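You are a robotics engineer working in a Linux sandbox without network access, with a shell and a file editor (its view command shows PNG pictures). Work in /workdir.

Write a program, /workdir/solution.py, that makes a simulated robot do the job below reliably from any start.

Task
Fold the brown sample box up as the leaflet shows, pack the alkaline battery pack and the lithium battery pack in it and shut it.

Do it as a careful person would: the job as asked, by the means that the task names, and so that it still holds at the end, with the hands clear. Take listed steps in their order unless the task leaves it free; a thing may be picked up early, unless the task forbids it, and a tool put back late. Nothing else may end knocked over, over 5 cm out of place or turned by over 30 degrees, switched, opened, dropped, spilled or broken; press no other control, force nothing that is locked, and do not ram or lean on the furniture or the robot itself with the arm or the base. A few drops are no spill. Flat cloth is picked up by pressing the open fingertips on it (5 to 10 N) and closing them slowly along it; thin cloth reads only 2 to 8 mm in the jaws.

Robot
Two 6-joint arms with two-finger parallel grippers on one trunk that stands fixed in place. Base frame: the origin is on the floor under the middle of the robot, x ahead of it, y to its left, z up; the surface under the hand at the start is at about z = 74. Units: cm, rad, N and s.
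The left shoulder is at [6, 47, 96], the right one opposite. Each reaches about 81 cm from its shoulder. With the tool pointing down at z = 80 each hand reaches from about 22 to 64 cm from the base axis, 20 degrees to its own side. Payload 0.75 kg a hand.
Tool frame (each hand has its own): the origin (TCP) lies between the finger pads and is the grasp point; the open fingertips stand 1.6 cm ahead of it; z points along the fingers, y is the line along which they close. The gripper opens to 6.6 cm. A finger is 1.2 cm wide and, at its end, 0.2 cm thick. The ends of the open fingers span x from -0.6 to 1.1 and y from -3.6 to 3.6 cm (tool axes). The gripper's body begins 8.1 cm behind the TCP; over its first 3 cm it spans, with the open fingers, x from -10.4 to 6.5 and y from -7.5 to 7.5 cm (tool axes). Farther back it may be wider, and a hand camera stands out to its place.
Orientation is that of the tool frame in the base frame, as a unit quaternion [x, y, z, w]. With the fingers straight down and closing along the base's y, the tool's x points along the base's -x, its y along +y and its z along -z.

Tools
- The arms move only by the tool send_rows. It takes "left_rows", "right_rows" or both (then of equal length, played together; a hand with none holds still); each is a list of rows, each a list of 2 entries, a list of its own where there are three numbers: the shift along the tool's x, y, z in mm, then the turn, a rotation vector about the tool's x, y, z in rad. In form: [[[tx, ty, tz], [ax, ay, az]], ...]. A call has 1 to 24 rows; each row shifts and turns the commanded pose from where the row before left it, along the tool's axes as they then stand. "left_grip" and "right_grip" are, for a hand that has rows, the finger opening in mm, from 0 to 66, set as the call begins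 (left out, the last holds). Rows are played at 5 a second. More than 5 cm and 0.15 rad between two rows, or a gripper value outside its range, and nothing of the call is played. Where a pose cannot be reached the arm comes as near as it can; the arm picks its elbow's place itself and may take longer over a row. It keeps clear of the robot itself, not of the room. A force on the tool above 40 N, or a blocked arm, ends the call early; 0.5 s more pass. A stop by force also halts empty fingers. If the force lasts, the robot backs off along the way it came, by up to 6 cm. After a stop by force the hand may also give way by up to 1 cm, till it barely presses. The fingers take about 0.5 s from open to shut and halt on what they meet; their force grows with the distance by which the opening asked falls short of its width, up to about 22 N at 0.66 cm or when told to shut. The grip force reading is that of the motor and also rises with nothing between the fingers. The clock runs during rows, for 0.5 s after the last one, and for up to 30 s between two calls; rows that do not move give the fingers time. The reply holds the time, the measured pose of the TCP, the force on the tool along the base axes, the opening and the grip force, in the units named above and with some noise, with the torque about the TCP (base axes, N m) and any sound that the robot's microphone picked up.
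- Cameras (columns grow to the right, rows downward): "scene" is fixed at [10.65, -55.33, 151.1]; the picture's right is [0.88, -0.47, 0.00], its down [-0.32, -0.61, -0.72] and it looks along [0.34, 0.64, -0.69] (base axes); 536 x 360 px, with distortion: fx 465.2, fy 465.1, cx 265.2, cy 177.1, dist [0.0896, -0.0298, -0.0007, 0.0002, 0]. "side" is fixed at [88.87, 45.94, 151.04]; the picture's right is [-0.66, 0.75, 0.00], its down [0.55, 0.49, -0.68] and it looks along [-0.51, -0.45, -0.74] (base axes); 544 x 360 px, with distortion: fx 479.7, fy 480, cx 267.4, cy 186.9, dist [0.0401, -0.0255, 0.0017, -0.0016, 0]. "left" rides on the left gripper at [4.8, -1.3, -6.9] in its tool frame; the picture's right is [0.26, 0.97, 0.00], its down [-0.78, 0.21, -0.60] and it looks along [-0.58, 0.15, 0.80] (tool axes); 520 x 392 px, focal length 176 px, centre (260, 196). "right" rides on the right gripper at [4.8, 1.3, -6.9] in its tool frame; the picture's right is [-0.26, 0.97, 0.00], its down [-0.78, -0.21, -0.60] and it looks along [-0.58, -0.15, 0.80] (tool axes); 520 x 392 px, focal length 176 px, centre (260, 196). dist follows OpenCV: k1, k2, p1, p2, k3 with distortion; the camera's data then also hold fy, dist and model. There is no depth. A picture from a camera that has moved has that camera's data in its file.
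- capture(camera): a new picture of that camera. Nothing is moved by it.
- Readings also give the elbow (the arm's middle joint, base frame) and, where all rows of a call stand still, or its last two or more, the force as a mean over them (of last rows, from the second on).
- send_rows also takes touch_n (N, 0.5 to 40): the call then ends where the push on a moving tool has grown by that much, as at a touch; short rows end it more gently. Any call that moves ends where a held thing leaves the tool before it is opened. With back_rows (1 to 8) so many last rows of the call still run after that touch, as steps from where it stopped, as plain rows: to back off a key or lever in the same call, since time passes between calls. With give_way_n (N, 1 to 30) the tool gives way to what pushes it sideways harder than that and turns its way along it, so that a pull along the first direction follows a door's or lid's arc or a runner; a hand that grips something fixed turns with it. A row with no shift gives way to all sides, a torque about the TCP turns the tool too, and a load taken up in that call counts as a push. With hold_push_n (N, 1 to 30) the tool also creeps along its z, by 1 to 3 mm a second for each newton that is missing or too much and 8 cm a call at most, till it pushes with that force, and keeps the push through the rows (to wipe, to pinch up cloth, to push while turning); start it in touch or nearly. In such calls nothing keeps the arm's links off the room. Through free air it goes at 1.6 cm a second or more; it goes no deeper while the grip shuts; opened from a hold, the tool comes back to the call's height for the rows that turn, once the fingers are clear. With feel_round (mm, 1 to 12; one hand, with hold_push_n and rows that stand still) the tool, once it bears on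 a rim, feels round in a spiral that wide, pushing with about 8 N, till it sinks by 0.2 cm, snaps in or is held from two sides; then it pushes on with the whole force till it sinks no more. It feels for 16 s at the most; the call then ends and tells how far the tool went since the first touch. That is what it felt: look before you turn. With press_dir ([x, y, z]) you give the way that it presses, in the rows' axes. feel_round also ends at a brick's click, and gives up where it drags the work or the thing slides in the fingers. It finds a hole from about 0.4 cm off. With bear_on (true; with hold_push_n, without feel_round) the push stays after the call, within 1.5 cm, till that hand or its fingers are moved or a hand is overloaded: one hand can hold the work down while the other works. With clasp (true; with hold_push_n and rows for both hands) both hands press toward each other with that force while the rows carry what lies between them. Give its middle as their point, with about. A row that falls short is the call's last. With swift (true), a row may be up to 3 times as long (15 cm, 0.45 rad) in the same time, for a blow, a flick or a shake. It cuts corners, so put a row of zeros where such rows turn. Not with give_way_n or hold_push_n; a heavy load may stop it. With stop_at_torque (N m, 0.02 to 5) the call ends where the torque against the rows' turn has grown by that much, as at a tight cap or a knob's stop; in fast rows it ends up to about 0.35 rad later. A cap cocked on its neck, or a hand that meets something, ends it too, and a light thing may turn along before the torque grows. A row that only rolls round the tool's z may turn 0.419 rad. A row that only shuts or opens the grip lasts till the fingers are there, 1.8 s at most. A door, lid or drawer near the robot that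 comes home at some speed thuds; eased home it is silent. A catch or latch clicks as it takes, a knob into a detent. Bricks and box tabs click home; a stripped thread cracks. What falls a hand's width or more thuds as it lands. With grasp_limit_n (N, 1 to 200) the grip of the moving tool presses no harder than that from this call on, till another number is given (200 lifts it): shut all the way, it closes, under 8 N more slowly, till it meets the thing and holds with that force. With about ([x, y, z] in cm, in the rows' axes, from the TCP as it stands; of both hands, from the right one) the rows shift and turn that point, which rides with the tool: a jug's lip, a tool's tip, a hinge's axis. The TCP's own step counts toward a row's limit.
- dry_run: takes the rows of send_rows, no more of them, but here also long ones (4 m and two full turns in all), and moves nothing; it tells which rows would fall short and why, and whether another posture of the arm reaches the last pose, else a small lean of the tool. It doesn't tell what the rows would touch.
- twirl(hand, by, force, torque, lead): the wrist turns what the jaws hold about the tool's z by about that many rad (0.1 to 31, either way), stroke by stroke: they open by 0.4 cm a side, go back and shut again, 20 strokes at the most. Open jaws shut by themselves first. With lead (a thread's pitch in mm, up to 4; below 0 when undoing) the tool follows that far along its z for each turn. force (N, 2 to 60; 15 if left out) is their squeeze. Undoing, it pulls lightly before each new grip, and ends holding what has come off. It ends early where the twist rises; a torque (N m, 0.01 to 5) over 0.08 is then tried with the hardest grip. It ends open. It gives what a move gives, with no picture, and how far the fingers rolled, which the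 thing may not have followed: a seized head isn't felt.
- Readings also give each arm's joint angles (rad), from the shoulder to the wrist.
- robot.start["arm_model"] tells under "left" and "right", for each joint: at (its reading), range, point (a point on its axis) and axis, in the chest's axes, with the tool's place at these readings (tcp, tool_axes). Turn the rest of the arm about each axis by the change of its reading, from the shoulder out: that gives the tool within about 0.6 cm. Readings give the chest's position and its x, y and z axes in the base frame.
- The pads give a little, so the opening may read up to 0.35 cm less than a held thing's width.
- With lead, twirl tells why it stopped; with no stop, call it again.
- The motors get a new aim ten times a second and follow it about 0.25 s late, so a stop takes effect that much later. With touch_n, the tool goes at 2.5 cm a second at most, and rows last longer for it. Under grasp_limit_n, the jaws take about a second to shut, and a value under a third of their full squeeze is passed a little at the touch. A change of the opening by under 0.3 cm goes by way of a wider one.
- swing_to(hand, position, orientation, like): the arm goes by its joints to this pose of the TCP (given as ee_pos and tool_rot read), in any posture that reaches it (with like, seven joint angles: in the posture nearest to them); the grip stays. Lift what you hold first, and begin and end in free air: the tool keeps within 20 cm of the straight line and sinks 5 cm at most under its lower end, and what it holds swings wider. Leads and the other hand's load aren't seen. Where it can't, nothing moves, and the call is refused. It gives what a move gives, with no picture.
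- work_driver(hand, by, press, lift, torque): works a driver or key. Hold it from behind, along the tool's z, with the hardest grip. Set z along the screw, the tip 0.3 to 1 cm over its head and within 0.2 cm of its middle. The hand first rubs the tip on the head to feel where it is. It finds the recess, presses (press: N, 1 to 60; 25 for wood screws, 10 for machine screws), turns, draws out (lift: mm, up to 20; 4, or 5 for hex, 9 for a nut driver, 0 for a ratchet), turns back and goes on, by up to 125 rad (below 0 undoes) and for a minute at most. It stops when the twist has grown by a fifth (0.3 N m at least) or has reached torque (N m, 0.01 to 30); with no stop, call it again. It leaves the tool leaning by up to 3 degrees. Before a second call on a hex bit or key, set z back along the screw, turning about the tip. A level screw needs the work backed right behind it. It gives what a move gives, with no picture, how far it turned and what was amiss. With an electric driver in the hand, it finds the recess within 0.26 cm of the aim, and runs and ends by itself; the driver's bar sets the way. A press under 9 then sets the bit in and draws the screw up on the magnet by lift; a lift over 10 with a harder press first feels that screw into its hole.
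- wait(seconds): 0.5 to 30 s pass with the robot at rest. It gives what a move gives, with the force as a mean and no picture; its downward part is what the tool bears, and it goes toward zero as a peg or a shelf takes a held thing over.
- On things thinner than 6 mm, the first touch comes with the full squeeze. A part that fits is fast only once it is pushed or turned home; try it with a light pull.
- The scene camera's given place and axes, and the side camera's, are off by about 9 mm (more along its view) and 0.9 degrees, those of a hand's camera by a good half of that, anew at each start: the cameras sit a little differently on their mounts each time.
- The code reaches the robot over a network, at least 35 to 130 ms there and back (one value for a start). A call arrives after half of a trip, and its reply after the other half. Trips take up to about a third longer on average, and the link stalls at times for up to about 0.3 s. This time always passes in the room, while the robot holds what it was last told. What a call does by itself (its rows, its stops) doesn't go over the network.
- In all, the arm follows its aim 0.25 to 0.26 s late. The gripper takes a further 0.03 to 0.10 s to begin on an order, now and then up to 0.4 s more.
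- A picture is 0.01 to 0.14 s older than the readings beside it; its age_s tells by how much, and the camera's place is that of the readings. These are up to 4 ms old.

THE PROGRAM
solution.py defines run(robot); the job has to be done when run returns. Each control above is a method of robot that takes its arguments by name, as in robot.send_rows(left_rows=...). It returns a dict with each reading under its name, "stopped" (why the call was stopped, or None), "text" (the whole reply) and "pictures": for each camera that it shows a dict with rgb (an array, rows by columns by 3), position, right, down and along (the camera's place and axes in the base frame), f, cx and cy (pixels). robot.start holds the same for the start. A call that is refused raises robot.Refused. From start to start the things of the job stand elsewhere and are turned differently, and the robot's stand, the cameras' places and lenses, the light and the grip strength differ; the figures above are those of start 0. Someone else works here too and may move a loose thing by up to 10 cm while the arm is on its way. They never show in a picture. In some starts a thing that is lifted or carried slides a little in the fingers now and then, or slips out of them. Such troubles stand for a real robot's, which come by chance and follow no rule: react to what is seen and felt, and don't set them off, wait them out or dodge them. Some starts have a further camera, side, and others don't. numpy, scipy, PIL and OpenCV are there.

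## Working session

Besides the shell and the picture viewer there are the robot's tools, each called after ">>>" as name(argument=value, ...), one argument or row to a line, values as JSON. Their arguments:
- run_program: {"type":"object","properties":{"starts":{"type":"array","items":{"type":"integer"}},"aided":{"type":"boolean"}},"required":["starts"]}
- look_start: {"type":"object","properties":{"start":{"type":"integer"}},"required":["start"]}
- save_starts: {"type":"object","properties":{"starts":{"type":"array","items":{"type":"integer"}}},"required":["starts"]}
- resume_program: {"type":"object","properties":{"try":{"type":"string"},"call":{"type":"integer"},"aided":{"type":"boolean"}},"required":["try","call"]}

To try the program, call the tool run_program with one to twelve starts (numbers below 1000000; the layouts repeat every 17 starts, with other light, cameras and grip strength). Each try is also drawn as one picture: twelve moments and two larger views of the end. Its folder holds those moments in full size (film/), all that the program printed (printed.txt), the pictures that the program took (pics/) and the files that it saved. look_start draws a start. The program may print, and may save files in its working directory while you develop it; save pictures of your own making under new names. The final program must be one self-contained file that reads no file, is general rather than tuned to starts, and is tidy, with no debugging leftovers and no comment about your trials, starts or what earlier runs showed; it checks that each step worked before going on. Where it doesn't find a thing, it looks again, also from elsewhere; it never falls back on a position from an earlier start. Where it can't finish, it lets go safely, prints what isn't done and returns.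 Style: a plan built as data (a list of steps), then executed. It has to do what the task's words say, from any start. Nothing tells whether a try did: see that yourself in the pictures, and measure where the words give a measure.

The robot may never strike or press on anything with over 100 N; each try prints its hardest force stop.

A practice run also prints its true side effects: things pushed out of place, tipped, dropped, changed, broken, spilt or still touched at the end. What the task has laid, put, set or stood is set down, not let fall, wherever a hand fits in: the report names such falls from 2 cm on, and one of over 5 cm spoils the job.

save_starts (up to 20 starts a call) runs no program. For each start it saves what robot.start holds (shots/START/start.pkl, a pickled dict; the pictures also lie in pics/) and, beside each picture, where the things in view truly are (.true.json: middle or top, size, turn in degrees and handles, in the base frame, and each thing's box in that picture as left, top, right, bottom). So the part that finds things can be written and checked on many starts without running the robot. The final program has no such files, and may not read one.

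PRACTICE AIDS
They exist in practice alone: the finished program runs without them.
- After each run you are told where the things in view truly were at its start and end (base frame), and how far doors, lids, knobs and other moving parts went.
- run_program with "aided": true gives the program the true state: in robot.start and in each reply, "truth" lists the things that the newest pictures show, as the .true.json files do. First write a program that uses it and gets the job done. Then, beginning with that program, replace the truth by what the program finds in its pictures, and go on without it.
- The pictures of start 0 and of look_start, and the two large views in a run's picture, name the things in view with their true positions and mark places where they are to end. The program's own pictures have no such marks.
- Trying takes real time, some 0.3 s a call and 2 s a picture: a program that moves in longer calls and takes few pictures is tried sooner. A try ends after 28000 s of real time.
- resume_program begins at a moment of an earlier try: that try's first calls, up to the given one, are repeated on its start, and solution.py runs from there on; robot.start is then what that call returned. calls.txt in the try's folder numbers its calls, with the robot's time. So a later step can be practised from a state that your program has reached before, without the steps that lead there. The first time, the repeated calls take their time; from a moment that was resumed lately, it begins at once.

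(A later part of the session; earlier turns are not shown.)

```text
truly, at the start (base frame, cm): brown sample box middle [42.1, -7.4, 74.1], turned 150.0 degrees; alkaline battery pack middle [33.9, 17.1, 74.9], turned 36.0 degrees; brown sample box inside top [42.0, -7.6, 74.3], turned 150.0 degrees; lithium battery pack middle [49.0, 21.0, 74.9], turned 166.0 degrees; brown sample box back wall middle [37.3, -15.7, 74.1], turned to -0.0 degrees (shut 90.0, open 0.0); brown sample box right back ear middle [28.7, -10.7, 74.1], turned to 0.0 degrees (shut 90.0, open 0.0); brown sample box right side middle [33.4, -2.4, 74.1], turned to 0.0 degrees (shut 90.0, open 0.0); brown sample box right lid wing middle [24.9, -19.2, 74.1], turned to 0.0 degrees (shut 90.0, open 0.0); brown sample box lid middle [32.9, -23.5, 74.1], turned to 0.0 degrees (shut 90.0, open 0.0); brown sample box left back ear middle [46.0, -20.6, 74.1], turned to 0.0 degrees (shut 90.0, open 0.0); brown sample box left lid wing middle [40.6, -28.3, 74.1], turned to 0.0 degrees (shut 90.0, open 0.0); brown sample box left side middle [50.8, -12.4, 74.1], turned to 0.0 degrees (shut 90.0, open 0.0); brown sample box lid flap middle [28.6, -30.9, 74.1], turned to 0.0 degrees (shut 90.0, open 0.0); brown sample box front wall middle [46.9, 0.8, 74.1], turned to -0.0 degrees (shut 90.0, open 0.0); brown sample box right front ear middle [38.2, 5.9, 74.1], turned to 0.0 degrees (shut 90.0, open 0.0); brown sample box wall top middle [47.9, 2.7, 74.1], turned to 0.0 degrees (shut 90.0, open 0.0)
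truly, at the end (base frame, cm): brown sample box inside top [38.2, 3.7, 74.3], turned -176.0 degrees; brown sample box wall top middle [37.7, 11.3, 77.8], turned to 93.6 degrees (shut 90.0, open 0.0); brown sample box front wall middle [37.7, 11.6, 76.0], turned to 89.2 degrees (shut 90.0, open 0.0); brown sample box inner wall middle [37.7, 10.9, 76.0], turned to 85.3 degrees (shut 90.0, open 0.0); brown sample box lid flap middle [37.7, 10.4, 75.7], turned to 84.0 degrees (shut 90.0, open 0.0); brown sample box back wall middle [38.6, -3.8, 76.0], turned to 87.3 degrees (shut 90.0, open 0.0); brown sample box lid middle [38.2, 3.2, 77.5], turned to 95.4 degrees (shut 90.0, open 0.0); brown sample box left side middle [46.3, 4.4, 76.0], turned to 89.4 degrees (shut 90.0, open 0.0); brown sample box right side middle [30.0, 3.4, 76.0], turned to 90.3 degrees (shut 90.0, open 0.0); brown sample box left lid wing middle [45.9, 3.9, 76.1], turned to 87.7 degrees (shut 90.0, open 0.0); brown sample box right lid wing middle [30.4, 3.0, 76.1], turned to 87.7 degrees (shut 90.0, open 0.0); box leaflet middle [69.4, -6.4, 87.3], turned -89.0 degrees; yellow t-shirt middle [61.5, 41.9, 75.1], its own corners (two of the hem, then the upper outer ends) [[73.5, 44.3, 75.3], [73.3, 37.8, 74.9], [64.7, 34.9, 74.9], [64.8, 49.2, 75.1]], the middle of its top edge [74.0, 42.2, 74.8], 27% lying open
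truly, parts that move: brown sample box back wall turns from 90 (shut) to 0 (open) degrees: -0 at the start, -1 to 90.7 on the way, 87.3 at the end; brown sample box right back ear turns from 90 (shut) to 0 (open) degrees: 0 at the start, -54.8 to 151.7 on the way, 89.3 at the end; brown sample box right side turns from 90 (shut) to 0 (open) degrees: 0 at the start, 0 to 153.4 on the way, 90.3 at the end; brown sample box right lid wing turns from 90 (shut) to 0 (open) degrees: 0 at the start, -0.2 to 149.5 on the way, 87.7 at the end; brown sample box lid turns from 90 (shut) to 0 (open) degrees: 0 at the start, -7.4 to 95.4 on the way, 95.4 at the end; brown sample box left back ear turns from 90 (shut) to 0 (open) degrees: 0 at the start, -25.4 to 151.2 on the way, 89.2 at the end; brown sample box left lid wing turns from 90 (shut) to 0 (open) degrees: 0 at the start, -0.5 to 148.7 on the way, 87.7 at the end; brown sample box left side turns from 90 (shut) to 0 (open) degrees: 0 at the start, 0 to 145.2 on the way, 89.4 at the end
DONE #536 t1126 38.1 3.9 -176 | F:89 T:94 I:85 B:87 L:95 P:84 s+:90 w+:88 e++:89 e+-:90 s-:89 w-:88 e-+:89 e--:89

start 81: the program ran to its end; ended at 1217 s after 571 calls; force stops 0; side effects: none; picture: runs/058_start81/film.png
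truly, at the start (base frame, cm): brown sample box middle [46.1, -11.6, 74.1], turned -177.0 degrees; alkaline battery pack middle [32.8, 20.4, 74.9], turned -158.0 degrees; brown sample box inside top [46.1, -11.7, 74.3], turned -177.0 degrees; lithium battery pack middle [49.7, 18.4, 74.9], turned 37.0 degrees; brown sample box right back ear middle [36.6, -21.5, 74.1], turned to 0.0 degrees (shut 90.0, open 0.0); brown sample box right side middle [36.1, -12.0, 74.1], turned to 0.0 degrees (shut 90.0, open 0.0); brown sample box back wall middle [46.6, -21.1, 74.1], turned to -0.0 degrees (shut 90.0, open 0.0); brown sample box right lid wing middle [37.9, -30.8, 74.1], turned to 0.0 degrees (shut 90.0, open 0.0); brown sample box lid middle [47.0, -30.1, 74.1], turned to -0.0 degrees (shut 90.0, open 0.0); brown sample box right front ear middle [35.7, -2.5, 74.1], turned to 0.0 degrees (shut 90.0, open 0.0); brown sample box front wall middle [45.7, -2.1, 74.1], turned to -0.0 degrees (shut 90.0, open 0.0); brown sample box left back ear middle [56.5, -20.5, 74.1], turned to 0.0 degrees (shut 90.0, open 0.0); brown sample box left side middle [56.1, -11.1, 74.1], turned to 0.0 degrees (shut 90.0, open 0.0); brown sample box wall top middle [45.6, 0.1, 74.1], turned to 0.0 degrees (shut 90.0, open 0.0); brown sample box left lid wing middle [56.1, -29.9, 74.1], turned to 0.0 degrees (shut 90.0, open 0.0); brown sample box inner wall middle [45.5, 2.3, 74.1], turned to 0.0 degrees (shut 90.0, open 0.0)
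truly, at the end (base frame, cm): brown sample box inside top [38.1, 1.7, 74.3], turned -178.0 degrees; brown sample box wall top middle [37.9, 9.2, 77.9], turned to 87.6 degrees (shut 90.0, open 0.0); brown sample box front wall middle [37.9, 9.5, 76.0], turned to 89.2 degrees (shut 90.0, open 0.0); brown sample box inner wall middle [37.9, 8.8, 76.1], turned to 91.5 degrees (shut 90.0, open 0.0); brown sample box lid flap middle [37.9, 8.3, 75.7], turned to 82.4 degrees (shut 90.0, open 0.0); brown sample box back wall middle [38.4, -6.0, 76.0], turned to 86.2 degrees (shut 90.0, open 0.0); brown sample box lid middle [38.1, 1.1, 77.5], turned to 96.5 degrees (shut 90.0, open 0.0); brown sample box right side middle [30.0, 1.6, 76.0], turned to 91.9 degrees (shut 90.0, open 0.0); brown sample box left side middle [46.2, 2.1, 76.0], turned to 91.9 degrees (shut 90.0, open 0.0); brown sample box right lid wing middle [30.4, 1.0, 76.1], turned to 87.4 degrees (shut 90.0, open 0.0); brown sample box left lid wing middle [45.9, 1.5, 76.1], turned to 88.1 degrees (shut 90.0, open 0.0); box leaflet middle [69.9, -3.4, 87.3], turned -92.0 degrees; yellow t-shirt middle [61.5, 42.0, 75.1], its own corners (two of the hem, then the upper outer ends) [[73.5, 44.4, 75.3], [73.3, 37.8, 74.9], [64.7, 35.0, 74.9], [64.8, 49.2, 75.1]], the middle of its top edge [74.0, 42.2, 74.8], 27% lying open
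truly, parts that move: brown sample box right back ear turns from 90 (shut) to 0 (open) degrees: 0 at the start, -43.1 to 151.9 on the way, 89.3 at the end; brown sample box right side turns from 90 (shut) to 0 (open) degrees: 0 at the start, 0 to 150.1 on the way, 91.9 at the end; brown sample box back wall turns from 90 (shut) to 0 (open) degrees: -0 at the start, -1 to 90.7 on the way, 86.2 at the end; brown sample box right lid wing turns from 90 (shut) to 0 (open) degrees: 0 at the start, -1 to 147.3 on the way, 87.4 at the end; brown sample box lid turns from 90 (shut) to 0 (open) degrees: -0 at the start, -10.9 to 96.5 on the way, 96.5 at the end; brown sample box right front ear turns from 90 (shut) to 0 (open) degrees: 0 at the start, -43.1 to 150.5 on the way, 89.4 at the end; brown sample box front wall turns from 90 (shut) to 0 (open) degrees: -0 at the start, -0.2 to 90.8 on the way, 89.2 at the end; brown sample box left back ear turns from 90 (shut) to 0 (open) degrees: 0 at the start, -29.6 to 154.9 on the way, 89.3 at the end
DONE #567 t1209 38.1 1.8 -178 | F:89 T:88 I:92 B:86 L:96 P:82 s+:92 w+:87 e++:89 e+-:89 s-:92 w-:88 e-+:89 e--:89

start 88: the program ran to its end; ended at 1187 s after 568 calls; force stops 1, the hardest at 40 N; side effects: none; picture: runs/058_start88/film.png
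truly, at the start (base frame, cm): brown sample box middle [41.1, -12.2, 74.1], turned 157.0 degrees; alkaline battery pack middle [34.0, 19.9, 74.9], turned 176.0 degrees; brown sample box inside top [41.0, -12.3, 74.3], turned 157.0 degrees; lithium battery pack middle [51.3, 19.6, 74.9], turned 74.0 degrees; brown sample box right side middle [31.9, -8.3, 74.1], turned to 0.0 degrees (shut 90.0, open 0.0); brown sample box right back ear middle [28.3, -17.0, 74.1], turned to 0.0 degrees (shut 90.0, open 0.0); brown sample box back wall middle [37.4, -20.9, 74.1], turned to -0.0 degrees (shut 90.0, open 0.0); brown sample box right front ear middle [35.6, 0.6, 74.1], turned to 0.0 degrees (shut 90.0, open 0.0); brown sample box front wall middle [44.8, -3.4, 74.1], turned to -0.0 degrees (shut 90.0, open 0.0); brown sample box right lid wing middle [25.5, -26.0, 74.1], turned to 0.0 degrees (shut 90.0, open 0.0); brown sample box lid middle [34.0, -29.2, 74.1], turned to -0.0 degrees (shut 90.0, open 0.0); brown sample box wall top middle [45.6, -1.3, 74.1], turned to 0.0 degrees (shut 90.0, open 0.0); brown sample box left side middle [50.4, -16.0, 74.1], turned to 0.0 degrees (shut 90.0, open 0.0); brown sample box left back ear middle [46.7, -24.7, 74.1], turned to 0.0 degrees (shut 90.0, open 0.0); brown sample box inner wall middle [46.5, 0.6, 74.1], turned to 0.0 degrees (shut 90.0, open 0.0); brown sample box left front ear middle [54.0, -7.2, 74.1], turned to 0.0 degrees (shut 90.0, open 0.0)
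truly, at the end (base frame, cm): brown sample box inside top [36.9, 2.6, 74.3], turned -179.0 degrees; brown sample box wall top middle [36.7, 10.2, 77.8], turned to 91.0 degrees (shut 90.0, open 0.0); brown sample box front wall middle [36.7, 10.5, 76.0], turned to 89.2 degrees (shut 90.0, open 0.0); brown sample box inner wall middle [36.7, 9.8, 76.0], turned to 87.9 degrees (shut 90.0, open 0.0); brown sample box lid flap middle [36.8, 9.4, 75.7], turned to 87.1 degrees (shut 90.0, open 0.0); brown sample box back wall middle [37.1, -4.9, 76.0], turned to 89.6 degrees (shut 90.0, open 0.0); brown sample box lid middle [36.9, 2.3, 77.5], turned to 93.1 degrees (shut 90.0, open 0.0); brown sample box left lid wing middle [44.7, 2.7, 76.1], turned to 87.7 degrees (shut 90.0, open 0.0); brown sample box left side middle [45.1, 3.0, 76.0], turned to 89.3 degrees (shut 90.0, open 0.0); brown sample box right lid wing middle [29.2, 2.3, 76.1], turned to 86.9 degrees (shut 90.0, open 0.0); brown sample box right side middle [28.7, 2.6, 76.0], turned to 89.3 degrees (shut 90.0, open 0.0); box leaflet middle [65.1, -9.2, 87.3], turned -92.0 degrees; yellow t-shirt middle [55.9, 37.4, 75.1], its own corners (two of the hem, then the upper outer ends) [[68.1, 38.4, 75.3], [67.1, 31.8, 74.9], [58.2, 30.1, 74.9], [60.1, 44.3, 75.1]], the middle of its top edge [68.4, 36.1, 75.0], 27% lying open
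truly, parts that move: brown sample box right side turns from 90 (shut) to 0 (open) degrees: 0 at the start, 0 to 149.7 on the way, 89.3 at the end; brown sample box right back ear turns from 90 (shut) to 0 (open) degrees: 0 at the start, -41.3 to 152.2 on the way, 89.4 at the end; brown sample box back wall turns from 90 (shut) to 0 (open) degrees: -0 at the start, -0.9 to 90.8 on the way, 89.6 at the end; brown sample box right front ear turns from 90 (shut) to 0 (open) degrees: 0 at the start, -41.4 to 151.7 on the way, 89.4 at the end; brown sample box front wall turns from 90 (shut) to 0 (open) degrees: -0 at the start, -0.1 to 90.7 on the way, 89.2 at the end; brown sample box right lid wing turns from 90 (shut) to 0 (open) degrees: 0 at the start, 0 to 147.2 on the way, 86.9 at the end; brown sample box lid turns from 90 (shut) to 0 (open) degrees: -0 at the start, -15.6 to 93.1 on the way, 93.1 at the end; brown sample box wall top turns from 90 (shut) to 0 (open) degrees: 0 at the start, 0 to 97.4 on the way, 91 at the end
lift the far side off the table: a move was stopped: stopped in row 4 (right hand): the force on the tool passed its limit at 40 N (the readings are f
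DONE #564 t1183 36.9 2.8 -179 | F:89 T:91 I:88 B:90 L:93 P:87 s+:89 w+:87 e++:89 e+-:89 s-:89 w-:88 e-+:90 e--:89

start 86: the program ran to its end; ended at 1262 s after 600 calls; force stops 0; side effects: none; picture: runs/058_start86/film.png
truly, at the start (base frame, cm): brown sample box middle [39.4, -12.5, 74.1], turned 158.0 degrees; alkaline battery pack middle [33.2, 9.8, 74.9], turned 153.0 degrees; brown sample box inside top [39.4, -12.7, 74.3], turned 158.0 degrees; lithium battery pack middle [45.1, 14.9, 74.9], turned -114.0 degrees; brown sample box right front ear middle [33.7, 0.1, 74.1], turned to 0.0 degrees (shut 90.0, open 0.0); brown sample box inner wall middle [44.5, 0.4, 74.1], turned to 0.0 degrees (shut 90.0, open 0.0); brown sample box wall top middle [43.7, -1.6, 74.1], turned to 0.0 degrees (shut 90.0, open 0.0); brown sample box front wall middle [42.9, -3.6, 74.1], turned to -0.0 degrees (shut 90.0, open 0.0); brown sample box right side middle [30.1, -8.8, 74.1], turned to 0.0 degrees (shut 90.0, open 0.0); brown sample box right back ear middle [26.6, -17.6, 74.1], turned to 0.0 degrees (shut 90.0, open 0.0); brown sample box back wall middle [35.9, -21.4, 74.1], turned to -0.0 degrees (shut 90.0, open 0.0); brown sample box left front ear middle [52.2, -7.3, 74.1], turned to 0.0 degrees (shut 90.0, open 0.0); brown sample box right lid wing middle [24.0, -26.6, 74.1], turned to 0.0 degrees (shut 90.0, open 0.0); brown sample box lid middle [32.6, -29.7, 74.1], turned to 0.0 degrees (shut 90.0, open 0.0); brown sample box left back ear middle [45.2, -25.0, 74.1], turned to 0.0 degrees (shut 90.0, open 0.0); brown sample box left side middle [48.7, -16.2, 74.1], turned to 0.0 degrees (shut 90.0, open 0.0)
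truly, at the end (base frame, cm): brown sample box inside top [38.0, 0.6, 74.3], turned -178.0 degrees; brown sample box wall top middle [37.7, 8.1, 77.8], turned to 91.0 degrees (shut 90.0, open 0.0); brown sample box front wall middle [37.6, 8.4, 76.0], turned to 89.2 degrees (shut 90.0, open 0.0); brown sample box inner wall middle [37.7, 7.7, 76.0], turned to 87.9 degrees (shut 90.0, open 0.0); brown sample box back wall middle [38.3, -7.0, 76.0], turned to 87.7 degrees (shut 90.0, open 0.0); brown sample box lid flap middle [37.7, 7.3, 75.8], turned to 84.8 degrees (shut 90.0, open 0.0); brown sample box lid middle [38.0, 0.1, 77.5], turned to 94.7 degrees (shut 90.0, open 0.0); brown sample box left side middle [46.1, 1.1, 76.0], turned to 89.4 degrees (shut 90.0, open 0.0); brown sample box left lid wing middle [45.7, 0.6, 76.2], turned to 87.3 degrees (shut 90.0, open 0.0); brown sample box right side middle [29.8, 0.4, 76.0], turned to 89.4 degrees (shut 90.0, open 0.0); brown sample box right lid wing middle [30.3, 0.0, 76.1], turned to 88.5 degrees (shut 90.0, open 0.0); box leaflet middle [69.4, -13.0, 87.3], turned -85.0 degrees; yellow t-shirt middle [61.5, 31.9, 75.1], its own corners (two of the hem, then the upper outer ends) [[73.5, 34.3, 75.3], [73.3, 27.8, 74.9], [64.7, 24.9, 74.9], [64.8, 39.2, 75.1]], the middle of its top edge [74.0, 32.2, 74.8], 27% lying open
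truly, parts that move: brown sample box right front ear turns from 90 (shut) to 0 (open) degrees: 0 at the start, -51.4 to 154.9 on the way, 89.4 at the end; brown sample box inner wall turns from 90 (shut) to 0 (open) degrees: 0 at the start, 0 to 111.6 on the way, 87.9 at the end; brown sample box wall top turns from 90 (shut) to 0 (open) degrees: 0 at the start, 0 to 98.5 on the way, 91 at the end; brown sample box front wall turns from 90 (shut) to 0 (open) degrees: -0 at the start, -0.1 to 91 on the way, 89.2 at the end; brown sample box right side turns from 90 (shut) to 0 (open) degrees: 0 at the start, 0 to 152.4 on the way, 89.4 at the end; brown sample box right back ear turns from 90 (shut) to 0 (open) degrees: 0 at the start, -51.4 to 152.9 on the way, 89.3 at the end; brown sample box back wall turns from 90 (shut) to 0 (open) degrees: -0 at the start, -0.8 to 90.7 on the way, 87.7 at the end; brown sample box left front ear turns from 90 (shut) to 0 (open) degrees: 0 at the start, -23.3 to 145.7 on the way, 89.4 at the end
move the packs out of the way: a move was stopped: stopped in row 9 (left hand): the held thing left the tool; the commanded pose is now the measured 
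move the packs out of the way: a move was stopped: stopped in row 9 (left hand): the held thing left the tool; the commanded pose is now the measured 
DONE #596 t1257 38.0 0.8 -178 | F:89 T:91 I:88 B:88 L:95 P:85 s+:89 w+:88 e++:89 e+-:89 s-:89 w-:87 e-+:89 e--:89
```

View /workdir/runs/058_start86/film.png

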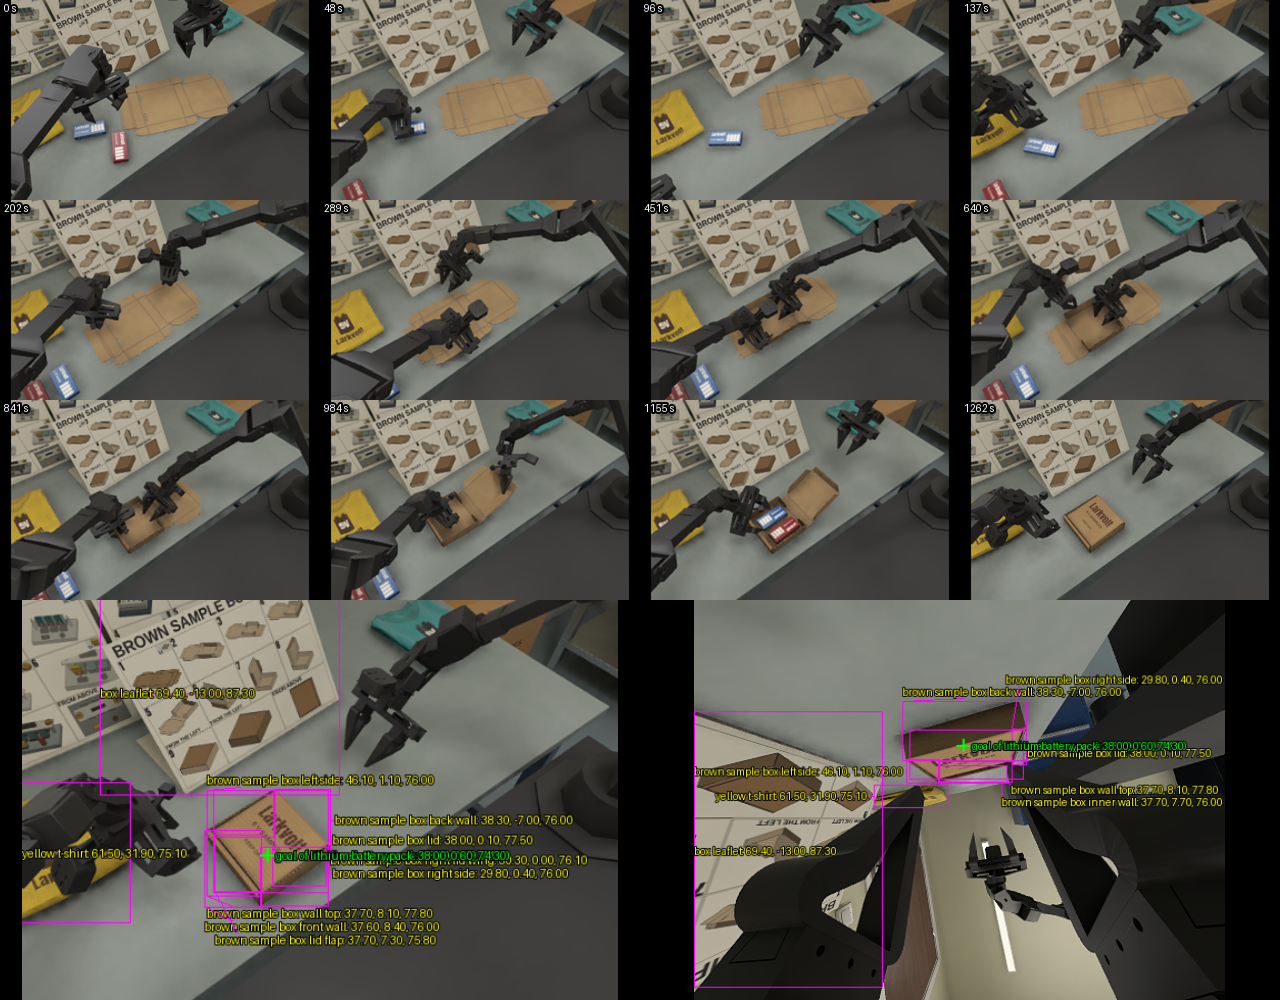

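```bash
cd /workdir/dev; cat a_geom.py b_arm.py c_world.py
```

```text
"""Fold the sample box, pack both battery packs in it and shut it.

Lengths are in cm, hinge angles in degrees. The box frame has its origin on the
table under the middle of the box's floor, y toward the lid and z up.
"""
import re

import cv2
import numpy as np
from scipy.ndimage import gaussian_filter, map_coordinates
from scipy.optimize import least_squares
from scipy.spatial.transform import Rotation

HANDS = ("left", "right")
TABLE_Z = 74.0
EX, EY, EZ = np.eye(3)


class Failed(Exception):
    """A step could not be done."""


# ---------------------------------------------------------------- geometry

def unit(v):
    v = np.asarray(v, float)
    return v / np.linalg.norm(v)


def skew(v):
    return np.array([[0, -v[2], v[1]], [v[2], 0, -v[0]], [-v[1], v[0], 0]])


def turn(rotvec):
    """Rotation matrix of a rotation vector."""
    k = skew(rotvec)
    a = np.linalg.norm(rotvec)
    if a < 1e-9:
        return np.eye(3) + k
    return np.eye(3) + np.sin(a) / a * k + (1 - np.cos(a)) / a ** 2 * k @ k


def rotvec_of(rot):
    return Rotation.from_matrix(rot).as_rotvec()


def pose(position=(0, 0, 0), rot=np.eye(3)):
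    t = np.eye(4)
    t[:3, :3], t[:3, 3] = rot, position
    return t


def inverse(t):
    return pose(-t[:3, :3].T @ t[:3, 3], t[:3, :3].T)


def apply(t, points):
    return np.asarray(points, float) @ t[:3, :3].T + t[:3, 3]


def about(point, rotvec):
    """The turn by rotvec about an axis through point."""
    rot = turn(rotvec)
    return pose(point - rot @ point, rot)


def nudge(six):
    return pose(six[:3], turn(six[3:]))


def gap(a, b):
    """Shift and turn that lead from pose a to pose b, along the outer axes."""
    return np.r_[b[:3, 3] - a[:3, 3], rotvec_of(b[:3, :3] @ a[:3, :3].T)]


def blend(a, b, share):
    d = gap(a, b) * share
    return pose(a[:3, 3] + d[:3], turn(d[3:]) @ a[:3, :3])


def sind(degrees):
    return np.sin(np.radians(degrees))


def cosd(degrees):
    return np.cos(np.radians(degrees))


# ---------------------------------------------------------------- the blank

CARD = 0.25
SIDE_X, END_Y, EAR_Y, WALL = 8.15, 7.65, 7.38, 3.7
TOP_Y, INNER_Y, LID_Y, FLAP_Y, WING_X = -11.35, -12.05, 11.35, 25.6, 7.8


def both_halves(half):
    return half + [(-x, y) for x, y in reversed(half)]


def blank_panels():
    """name -> (parent, point on the hinge, hinge axis, outline when flat)."""
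    panels = {
        "floor": (None, (0, 0), EX, both_halves([(SIDE_X, -END_Y), (SIDE_X, END_Y)])),
        "front": ("floor", (0, -END_Y), -EX, both_halves([(8.28, TOP_Y), (8.28, -END_Y)])),
        "top": ("front", (0, TOP_Y), -EX, both_halves([(7.88, INNER_Y), (7.93, TOP_Y)])),
        "inner": ("top", (0, INNER_Y), -EX, both_halves(
            [(2.75, -15.42), (2.9, -15.7), (6.1, -15.7), (6.25, -15.42), (7.63, -15.42), (7.88, INNER_Y)])),
        "back": ("floor", (0, END_Y), EX, both_halves([(8.25, END_Y), (8.25, LID_Y)])),
        "lid": ("back", (0, LID_Y), EX, both_halves([(WING_X, LID_Y), (WING_X, FLAP_Y)])),
        "flap": ("lid", (0, FLAP_Y), EX, both_halves([(7.33, FLAP_Y), (6.1, 28.5)])),
    }
    ear = [(8.47, EAR_Y), (11.73, EAR_Y), (11.73, 9.95), (10.72, 11.85), (8.47, 11.85)]
    wing = [(WING_X, 12.05), (8.4, 12.15), (9.2, 12.7), (10.1, 13.75), (10.7, 15.0),
            (10.7, 23.85), (WING_X, 25.0)]
    for s in (1, -1):
        side = [(SIDE_X, -EAR_Y), (11.9, -EAR_Y), (11.9, EAR_Y), (SIDE_X, EAR_Y)]
        panels["side", s] = ("floor", (s * SIDE_X, 0), -s * EY, [(s * x, y) for x, y in side])
        panels["wing", s] = ("lid", (s * WING_X, 0), -s * EY, [(s * x, y) for x, y in wing])
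        for e in (1, -1):
            panels["ear", s, e] = (("side", s), (0, e * EAR_Y), e * EX, [(s * x, e * y) for x, y in ear])
    return panels


PANELS = blank_panels()
NAMES = list(PANELS)
HINGES = NAMES[1:]
SLOTS = [[(s * x, y) for x, y in ((2.68, -7.13), (6.33, -7.13), (6.33, -6.65), (2.68, -6.65))] for s in (1, -1)]


def hinge_point(name):
    return np.array([*PANELS[name][1], CARD / 2])


def panel_poses(angles):
    """Where each panel is carried from its flat place, in the box frame."""
    poses = {"floor": np.eye(4)}
    for name in HINGES:
        parent, _, axis, _ = PANELS[name]
        poses[name] = poses[parent] @ about(hinge_point(name), np.radians(angles.get(name, 0)) * axis)
    return poses


def lineage(name):
    """The hinges between the floor and this panel."""
    return [] if name == "floor" else lineage(PANELS[name][0]) + [name]


# ---------------------------------------------------------------- the arms

JOINTS = [0, 1, 3, 4, 5, 6]
TIP_X, TIP_Z, TIP_HALF = 0.39, 1.6, 0.5


class Chain:
    """Kinematics of one arm, as its motors read."""

    def __init__(self, start, hand):
        model = start["arm_model"][hand]
        chest = pose(start["chest position"], Rotation.from_matrix(np.transpose(start["chest axes"])).as_matrix())
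        self.at = np.array(model["at"])[JOINTS]
        self.low, self.high = np.array(model["range"])[JOINTS].T
        self.points = apply(chest, np.array(model["point"])[JOINTS])
        self.axes = np.array([unit(a) for a in np.array(model["axis"])[JOINTS]]) @ chest[:3, :3].T
        self.tool = chest @ pose(model["tcp"], Rotation.from_matrix(np.transpose(model["tool_axes"])).as_matrix())

    def links(self, q):
        """The tool's pose, and each joint's place and axis."""
        t, points, axes = np.eye(4), [], []
        for point, axis, angle in zip(self.points, self.axes, q - self.at):
            points.append(apply(t, point))
            axes.append(t[:3, :3] @ axis)
            t = t @ about(point, axis * angle)
        return t @ self.tool, np.array(points), np.array(axes)

    def forward(self, q):
        return self.links(q)[0]

    def weight_levers(self, q):
        """How hard the arm's own weight bears on each joint; about 1 at the shoulder at full reach."""
        tool, points, axes = self.links(q)
        middles = (points[1] + points[2]) / 2, (points[2] + points[4]) / 2, (points[4] + tool[:3, 3]) / 2
        levers = np.zeros(6)
        for middle, last in zip(middles, (1, 2, 5)):
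            levers[:last + 1] += (np.cross(middle - points, -EZ) * axes).sum(1)[:last + 1] / 120
        return levers

    def solve(self, target, q):
        """Joint angles near q for a tool pose, and by how much they miss it."""
        scale = np.array([1, 1, 1, 20, 20, 20])
        for _ in range(60):
            tool, points, axes = self.links(q)
            miss = gap(tool, target) * scale
            if np.linalg.norm(miss) < 0.005:
                break
            jac = np.hstack([np.cross(axes, tool[:3, 3] - points), 20 * axes]).T
            step = np.linalg.solve(jac.T @ jac + 0.5 * np.eye(6), jac.T @ miss)
            q = np.clip(q + step * min(1, 0.3 / np.abs(step).max()), self.low + 0.06, self.high - 0.06)
        return q, np.linalg.norm(miss)


# ---------------------------------------------------------------- what the robot knows

def hand_camera_mount(hand):
    s = 1 if hand == "right" else -1
    right, along = unit([-0.2567 * s, 0.9665, 0]), unit([-0.5772, -0.1534 * s, 0.8021])
    down = unit(np.cross(along, right))
    return pose([4.75, 1.3 * s, -6.93], np.column_stack([np.cross(down, along), down, along]))


def tints(rgb):
    """The logarithms of red over green and of green over blue."""
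    return -np.diff(np.log(gaussian_filter(rgb.astype(np.float32), (0.7, 0.7, 0)) + 6))


def colour_cast(rgb, guess=None):
    """The tint of what is grey: the usual one near a guess, or else among the picture's cooler tints."""
    tint = tints(rgb)[rgb.mean(2) > 55]
    cast = np.percentile(tint, 25, 0) if guess is None else guess
    for _ in range(2):
        near = (np.abs(tint - cast) < 0.07).all(1)
        cast = np.median(tint[near], 0) if near.sum() > 2000 else cast
    return cast


class View:
    """One picture without its camera's colour cast, with its lens and the arm's readings when it was taken."""

    def __init__(self, camera, picture, cast, joints, widths):
        self.camera, self.lens, self.joints, self.widths = camera, picture, joints, widths
        red, blue = colour_cast(picture["rgb"], cast)
        self.rgb = ((picture["rgb"] + 6.0) * np.exp([-red, 0, blue]) - 6).clip(0).astype(np.float32)
        self.size = np.array(self.rgb.shape[1::-1])
        self.grey = gaussian_filter(self.rgb.mean(2), 0.7)
        self.warmth = gaussian_filter(self.rgb[..., 0] - self.rgb[..., 2], 0.7)
        self.brownness = self.warmth / (self.grey + 10)
        self.tint = tints(self.rgb)

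    def coloured(self, colour):
        """The pixels of a colour, told by their tints."""
        a, b = self.tint[..., 0], self.tint[..., 1]
        if colour == "brown":
            return (a + b > 0.27) & (a > 0.1) & (a < 0.55) & (b > 0.1) & (b < 0.65)
        return a - 1.5 * np.maximum(b, 0) > 0.2 if colour == "red" else (b < -0.17) & (a < 0.03)

    def pixels(self, points):
        """Pixels of points that are given in the camera's frame."""
        lens = self.lens
        depth = np.maximum(points[..., 2], 0.3)
        x, y = points[..., 0] / depth, points[..., 1] / depth
        if "dist" in lens:
            k1, k2, p1, p2, k3 = lens["dist"]
            r = np.minimum(x * x + y * y, 1.5)
            g = 1 + r * (k1 + r * (k2 + r * k3))
            x, y = x * g + 2 * p1 * x * y + p2 * (r + 2 * x * x), y * g + p1 * (r + 2 * y * y) + 2 * p2 * x * y
        return np.stack([lens["cx"] + lens["f"] * x, lens["cy"] + lens.get("fy", lens["f"]) * y], -1)

    def rays(self, pixels):
        centre, focal = [self.lens["cx"], self.lens["cy"]], self.lens["f"]
        rays = np.c_[(pixels - centre) / focal, np.ones(len(pixels))]
        rays[:, :2] += (pixels - self.pixels(rays)) / focal
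        return rays

    def inside(self, pixels, margin=3):
        return ((pixels > margin) & (pixels < self.size - 1 - margin)).all(-1)


def sample(image, pixels):
    return map_coordinates(image, [pixels[..., 1], pixels[..., 0]], order=1, mode="nearest")


class World:
    """A Kalman filter over the arms' and cameras' errors, the box's pose and its hinges; and the packs' poses."""

    def __init__(self, start):
        self.chains = {hand: Chain(start, hand) for hand in HANDS}
        self.fixed = {name: pose(p["position"], Rotation.from_matrix(
            np.column_stack([p["right"], p["down"], p["along"]])).as_matrix())
            for name, p in start["pictures"].items() if name not in HANDS}
        spreads = {"box": [5, 5, 0.15, 0.001, 0.001, 0.3], "hinges": [0.2] * len(HINGES),
                   "jitter": [0.05] * 3 + [0.002] * 3}
        for hand in HANDS:
            spreads[hand, "offsets"] = [0.025, 0.02, 0.02, 0.05, 0.04, 0.05]
            spreads[hand, "sag"] = [1e-4, 0.015, 0.015, 0.02, 0.02, 1e-4]
            spreads[hand] = [0.4, 0.4, 0.6] + [0.007] * 3
        for name in self.fixed:
            spreads[name] = [0.7, 0.7, 1.2] + [0.012] * 3
        ends = np.cumsum([len(s) for s in spreads.values()])
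        self.index = {key: np.arange(end - len(s), end) for (key, s), end in zip(spreads.items(), ends)}
        self.spreads, self.packs, self.stowed = spreads, {}, {}
        self.x = np.zeros(ends[-1])
        self.cov = np.diag(np.concatenate(list(spreads.values())) ** 2)

    def reset(self, index, values, spreads):
        self.x[index] = values
        self.cov[index, :] = self.cov[:, index] = 0
        self.cov[index, index] = np.square(spreads)

    def place_box(self, x, y, yaw, shift=3.0, twist=0.15):
        self.reset(self.index["box"][[0, 1, 5]], [x, y, yaw], [shift, shift, twist])

    def box_may_have_moved(self, shift, twist):
        index = self.index["box"][[0, 1, 5]]
        self.cov[index, index] += np.square([shift, shift, twist])

    def hinges_may_have_turned(self, spread):
        index = self.index["hinges"]
        self.cov[index, index] += spread ** 2

    def expect(self, name, angle, spread):
        self.reset(self.index["hinges"][[HINGES.index(name)]], [angle], [spread])

    def part(self, key, x=None):
        return (self.x if x is None else x)[self.index[key]]

    def angles(self, x=None):
        return dict(zip(HINGES, self.part("hinges", x)))

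    def box(self, x=None):
        b = self.part("box", x)
        return pose(b[:3] + TABLE_Z * EZ, turn([b[3], b[4], 0]) @ turn(b[5] * EZ))

    def joint_errors(self, hand, q, x=None):
        return self.part((hand, "offsets"), x) + self.part((hand, "sag"), x) * self.chains[hand].weight_levers(q)

    def tool(self, hand, q, x=None):
        """Where the tool truly is at these readings."""
        return self.chains[hand].forward(q + self.joint_errors(hand, q, x))

    def readings_for(self, hand, target, q):
        """The readings, near q, at which the tool truly is at target, and the miss."""
        errors = self.joint_errors(hand, q)
        true, miss = self.chains[hand].solve(target, q + errors)
        return true - self.joint_errors(hand, true - errors), miss

    def mount(self, hand, x=None):
        return hand_camera_mount(hand) @ nudge(self.part(hand, x))

    def camera(self, view, x=None):
        name = view.camera
        if name in HANDS:
            t = self.tool(name, view.joints[name], x) @ self.mount(name, x)
        else:
            t = self.fixed[name] @ nudge(self.part(name, x))
        return t @ nudge(self.part("jitter", x))

    def step(self, x, jac, residuals, weights):
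        """One Gauss-Newton step from x, with the filter's state as the prior."""
        info = jac.T @ (jac * weights[:, None])
        cov = np.linalg.solve(np.eye(len(x)) + self.cov @ info, self.cov)
        return self.x + cov @ (info @ (x - self.x) - jac.T @ (weights * residuals)), (cov + cov.T) / 2


def finger_edges(width):
    """Points on the fingers' outline as the hand camera sees it, their tangents, and a point within."""
    points, tangents, within = [], [], []
    for s in (1, -1):
        near = np.array([TIP_X + TIP_HALF, s * (width / 2 - 0.04), TIP_Z])
        far = near - 2 * TIP_HALF * EX
        up_near, up_far = np.array([0.189, s * 0.477, -1]), np.array([-0.332, s * 0.084, -1])
        for a, b in ((0.8 * near + 0.2 * far, 0.2 * near + 0.8 * far), (near + 0.3 * up_near, near + 2.2 * up_near),
                     (far + 0.3 * up_far, far + 2.8 * up_far)):
            points += list(np.linspace(a, b, 10))
            tangents += [b - a] * 10
            within += [(near + far + up_near + up_far) / 2] * 10
    return np.array(points), np.array(tangents), np.array(within)


def edge_normals(view, to_camera, points, tangents, outward):
    """Pixels of edge points, and the edges' normals in the picture."""
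    pixels = view.pixels(apply(to_camera, points))
    along = view.pixels(apply(to_camera, points + 0.02 * tangents)) - pixels
    normals = along[:, ::-1] * [1, -1] / (np.linalg.norm(along, axis=1)[:, None] + 1e-9)
    out = view.pixels(apply(to_camera, points + 0.02 * outward)) - pixels
    return pixels, normals * np.where((out * normals).sum(1) < 0, -1, 1)[:, None]


def calibrate_mount(world, view):
    """Find how a hand camera sits on its gripper from the open fingers in its picture."""
    hand = view.camera
    points, tangents, within = finger_edges(view.widths[hand])
    light = gaussian_filter(view.rgb.max(2), 0.6)
    shade = np.log(light + 25)
    to_camera = inverse(hand_camera_mount(hand))
    _, normals = edge_normals(view, to_camera, points, tangents, points - within)
    sideways = np.arange(-1.6, 1.6, 0.08)
    shifts = np.stack(np.meshgrid(sideways, sideways, np.arange(-2, 2.1, 0.25)), -1).reshape(-1, 3)
    pixels = view.pixels(apply(to_camera, points) - shifts[:, None])
    contrast = sample(shade, pixels + 2.5 * normals) - sample(shade, pixels - 2.5 * normals)
    x = world.x.copy()
    x[world.index[hand][:3]] = shifts[np.minimum(contrast, 0.5).mean(1).argmax()]
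    for reach in (6, 4, 3, 2, 2):
        pixels, normals = edge_normals(view, inverse(world.mount(hand, x)), points, tangents, points - within)
        offsets = np.arange(-reach, reach + 0.01, 0.1)
        line = pixels[:, None] + normals[:, None] * offsets[:, None]
        rise = sample(light, line + normals[:, None]) - sample(light, line - normals[:, None])
        miss = -offsets[rise.argmax(1)]
        jac = np.zeros((len(points), len(x)))
        for i in world.index[hand]:
            moved = view.pixels(apply(inverse(world.mount(hand, x + 1e-4 * (np.arange(len(x)) == i))), points))
            jac[:, i] = ((moved - pixels) * normals).sum(1) / 1e-4
        found = rise.max(1) > 10
        x, cov = world.step(x, jac, miss, found / (1 + (3 * miss / reach) ** 2) / 0.7 ** 2)
    if np.mean(found & (np.abs(miss) < 0.8)) < 0.7:
        return False
    world.x, world.cov = x, cov
    return True
```

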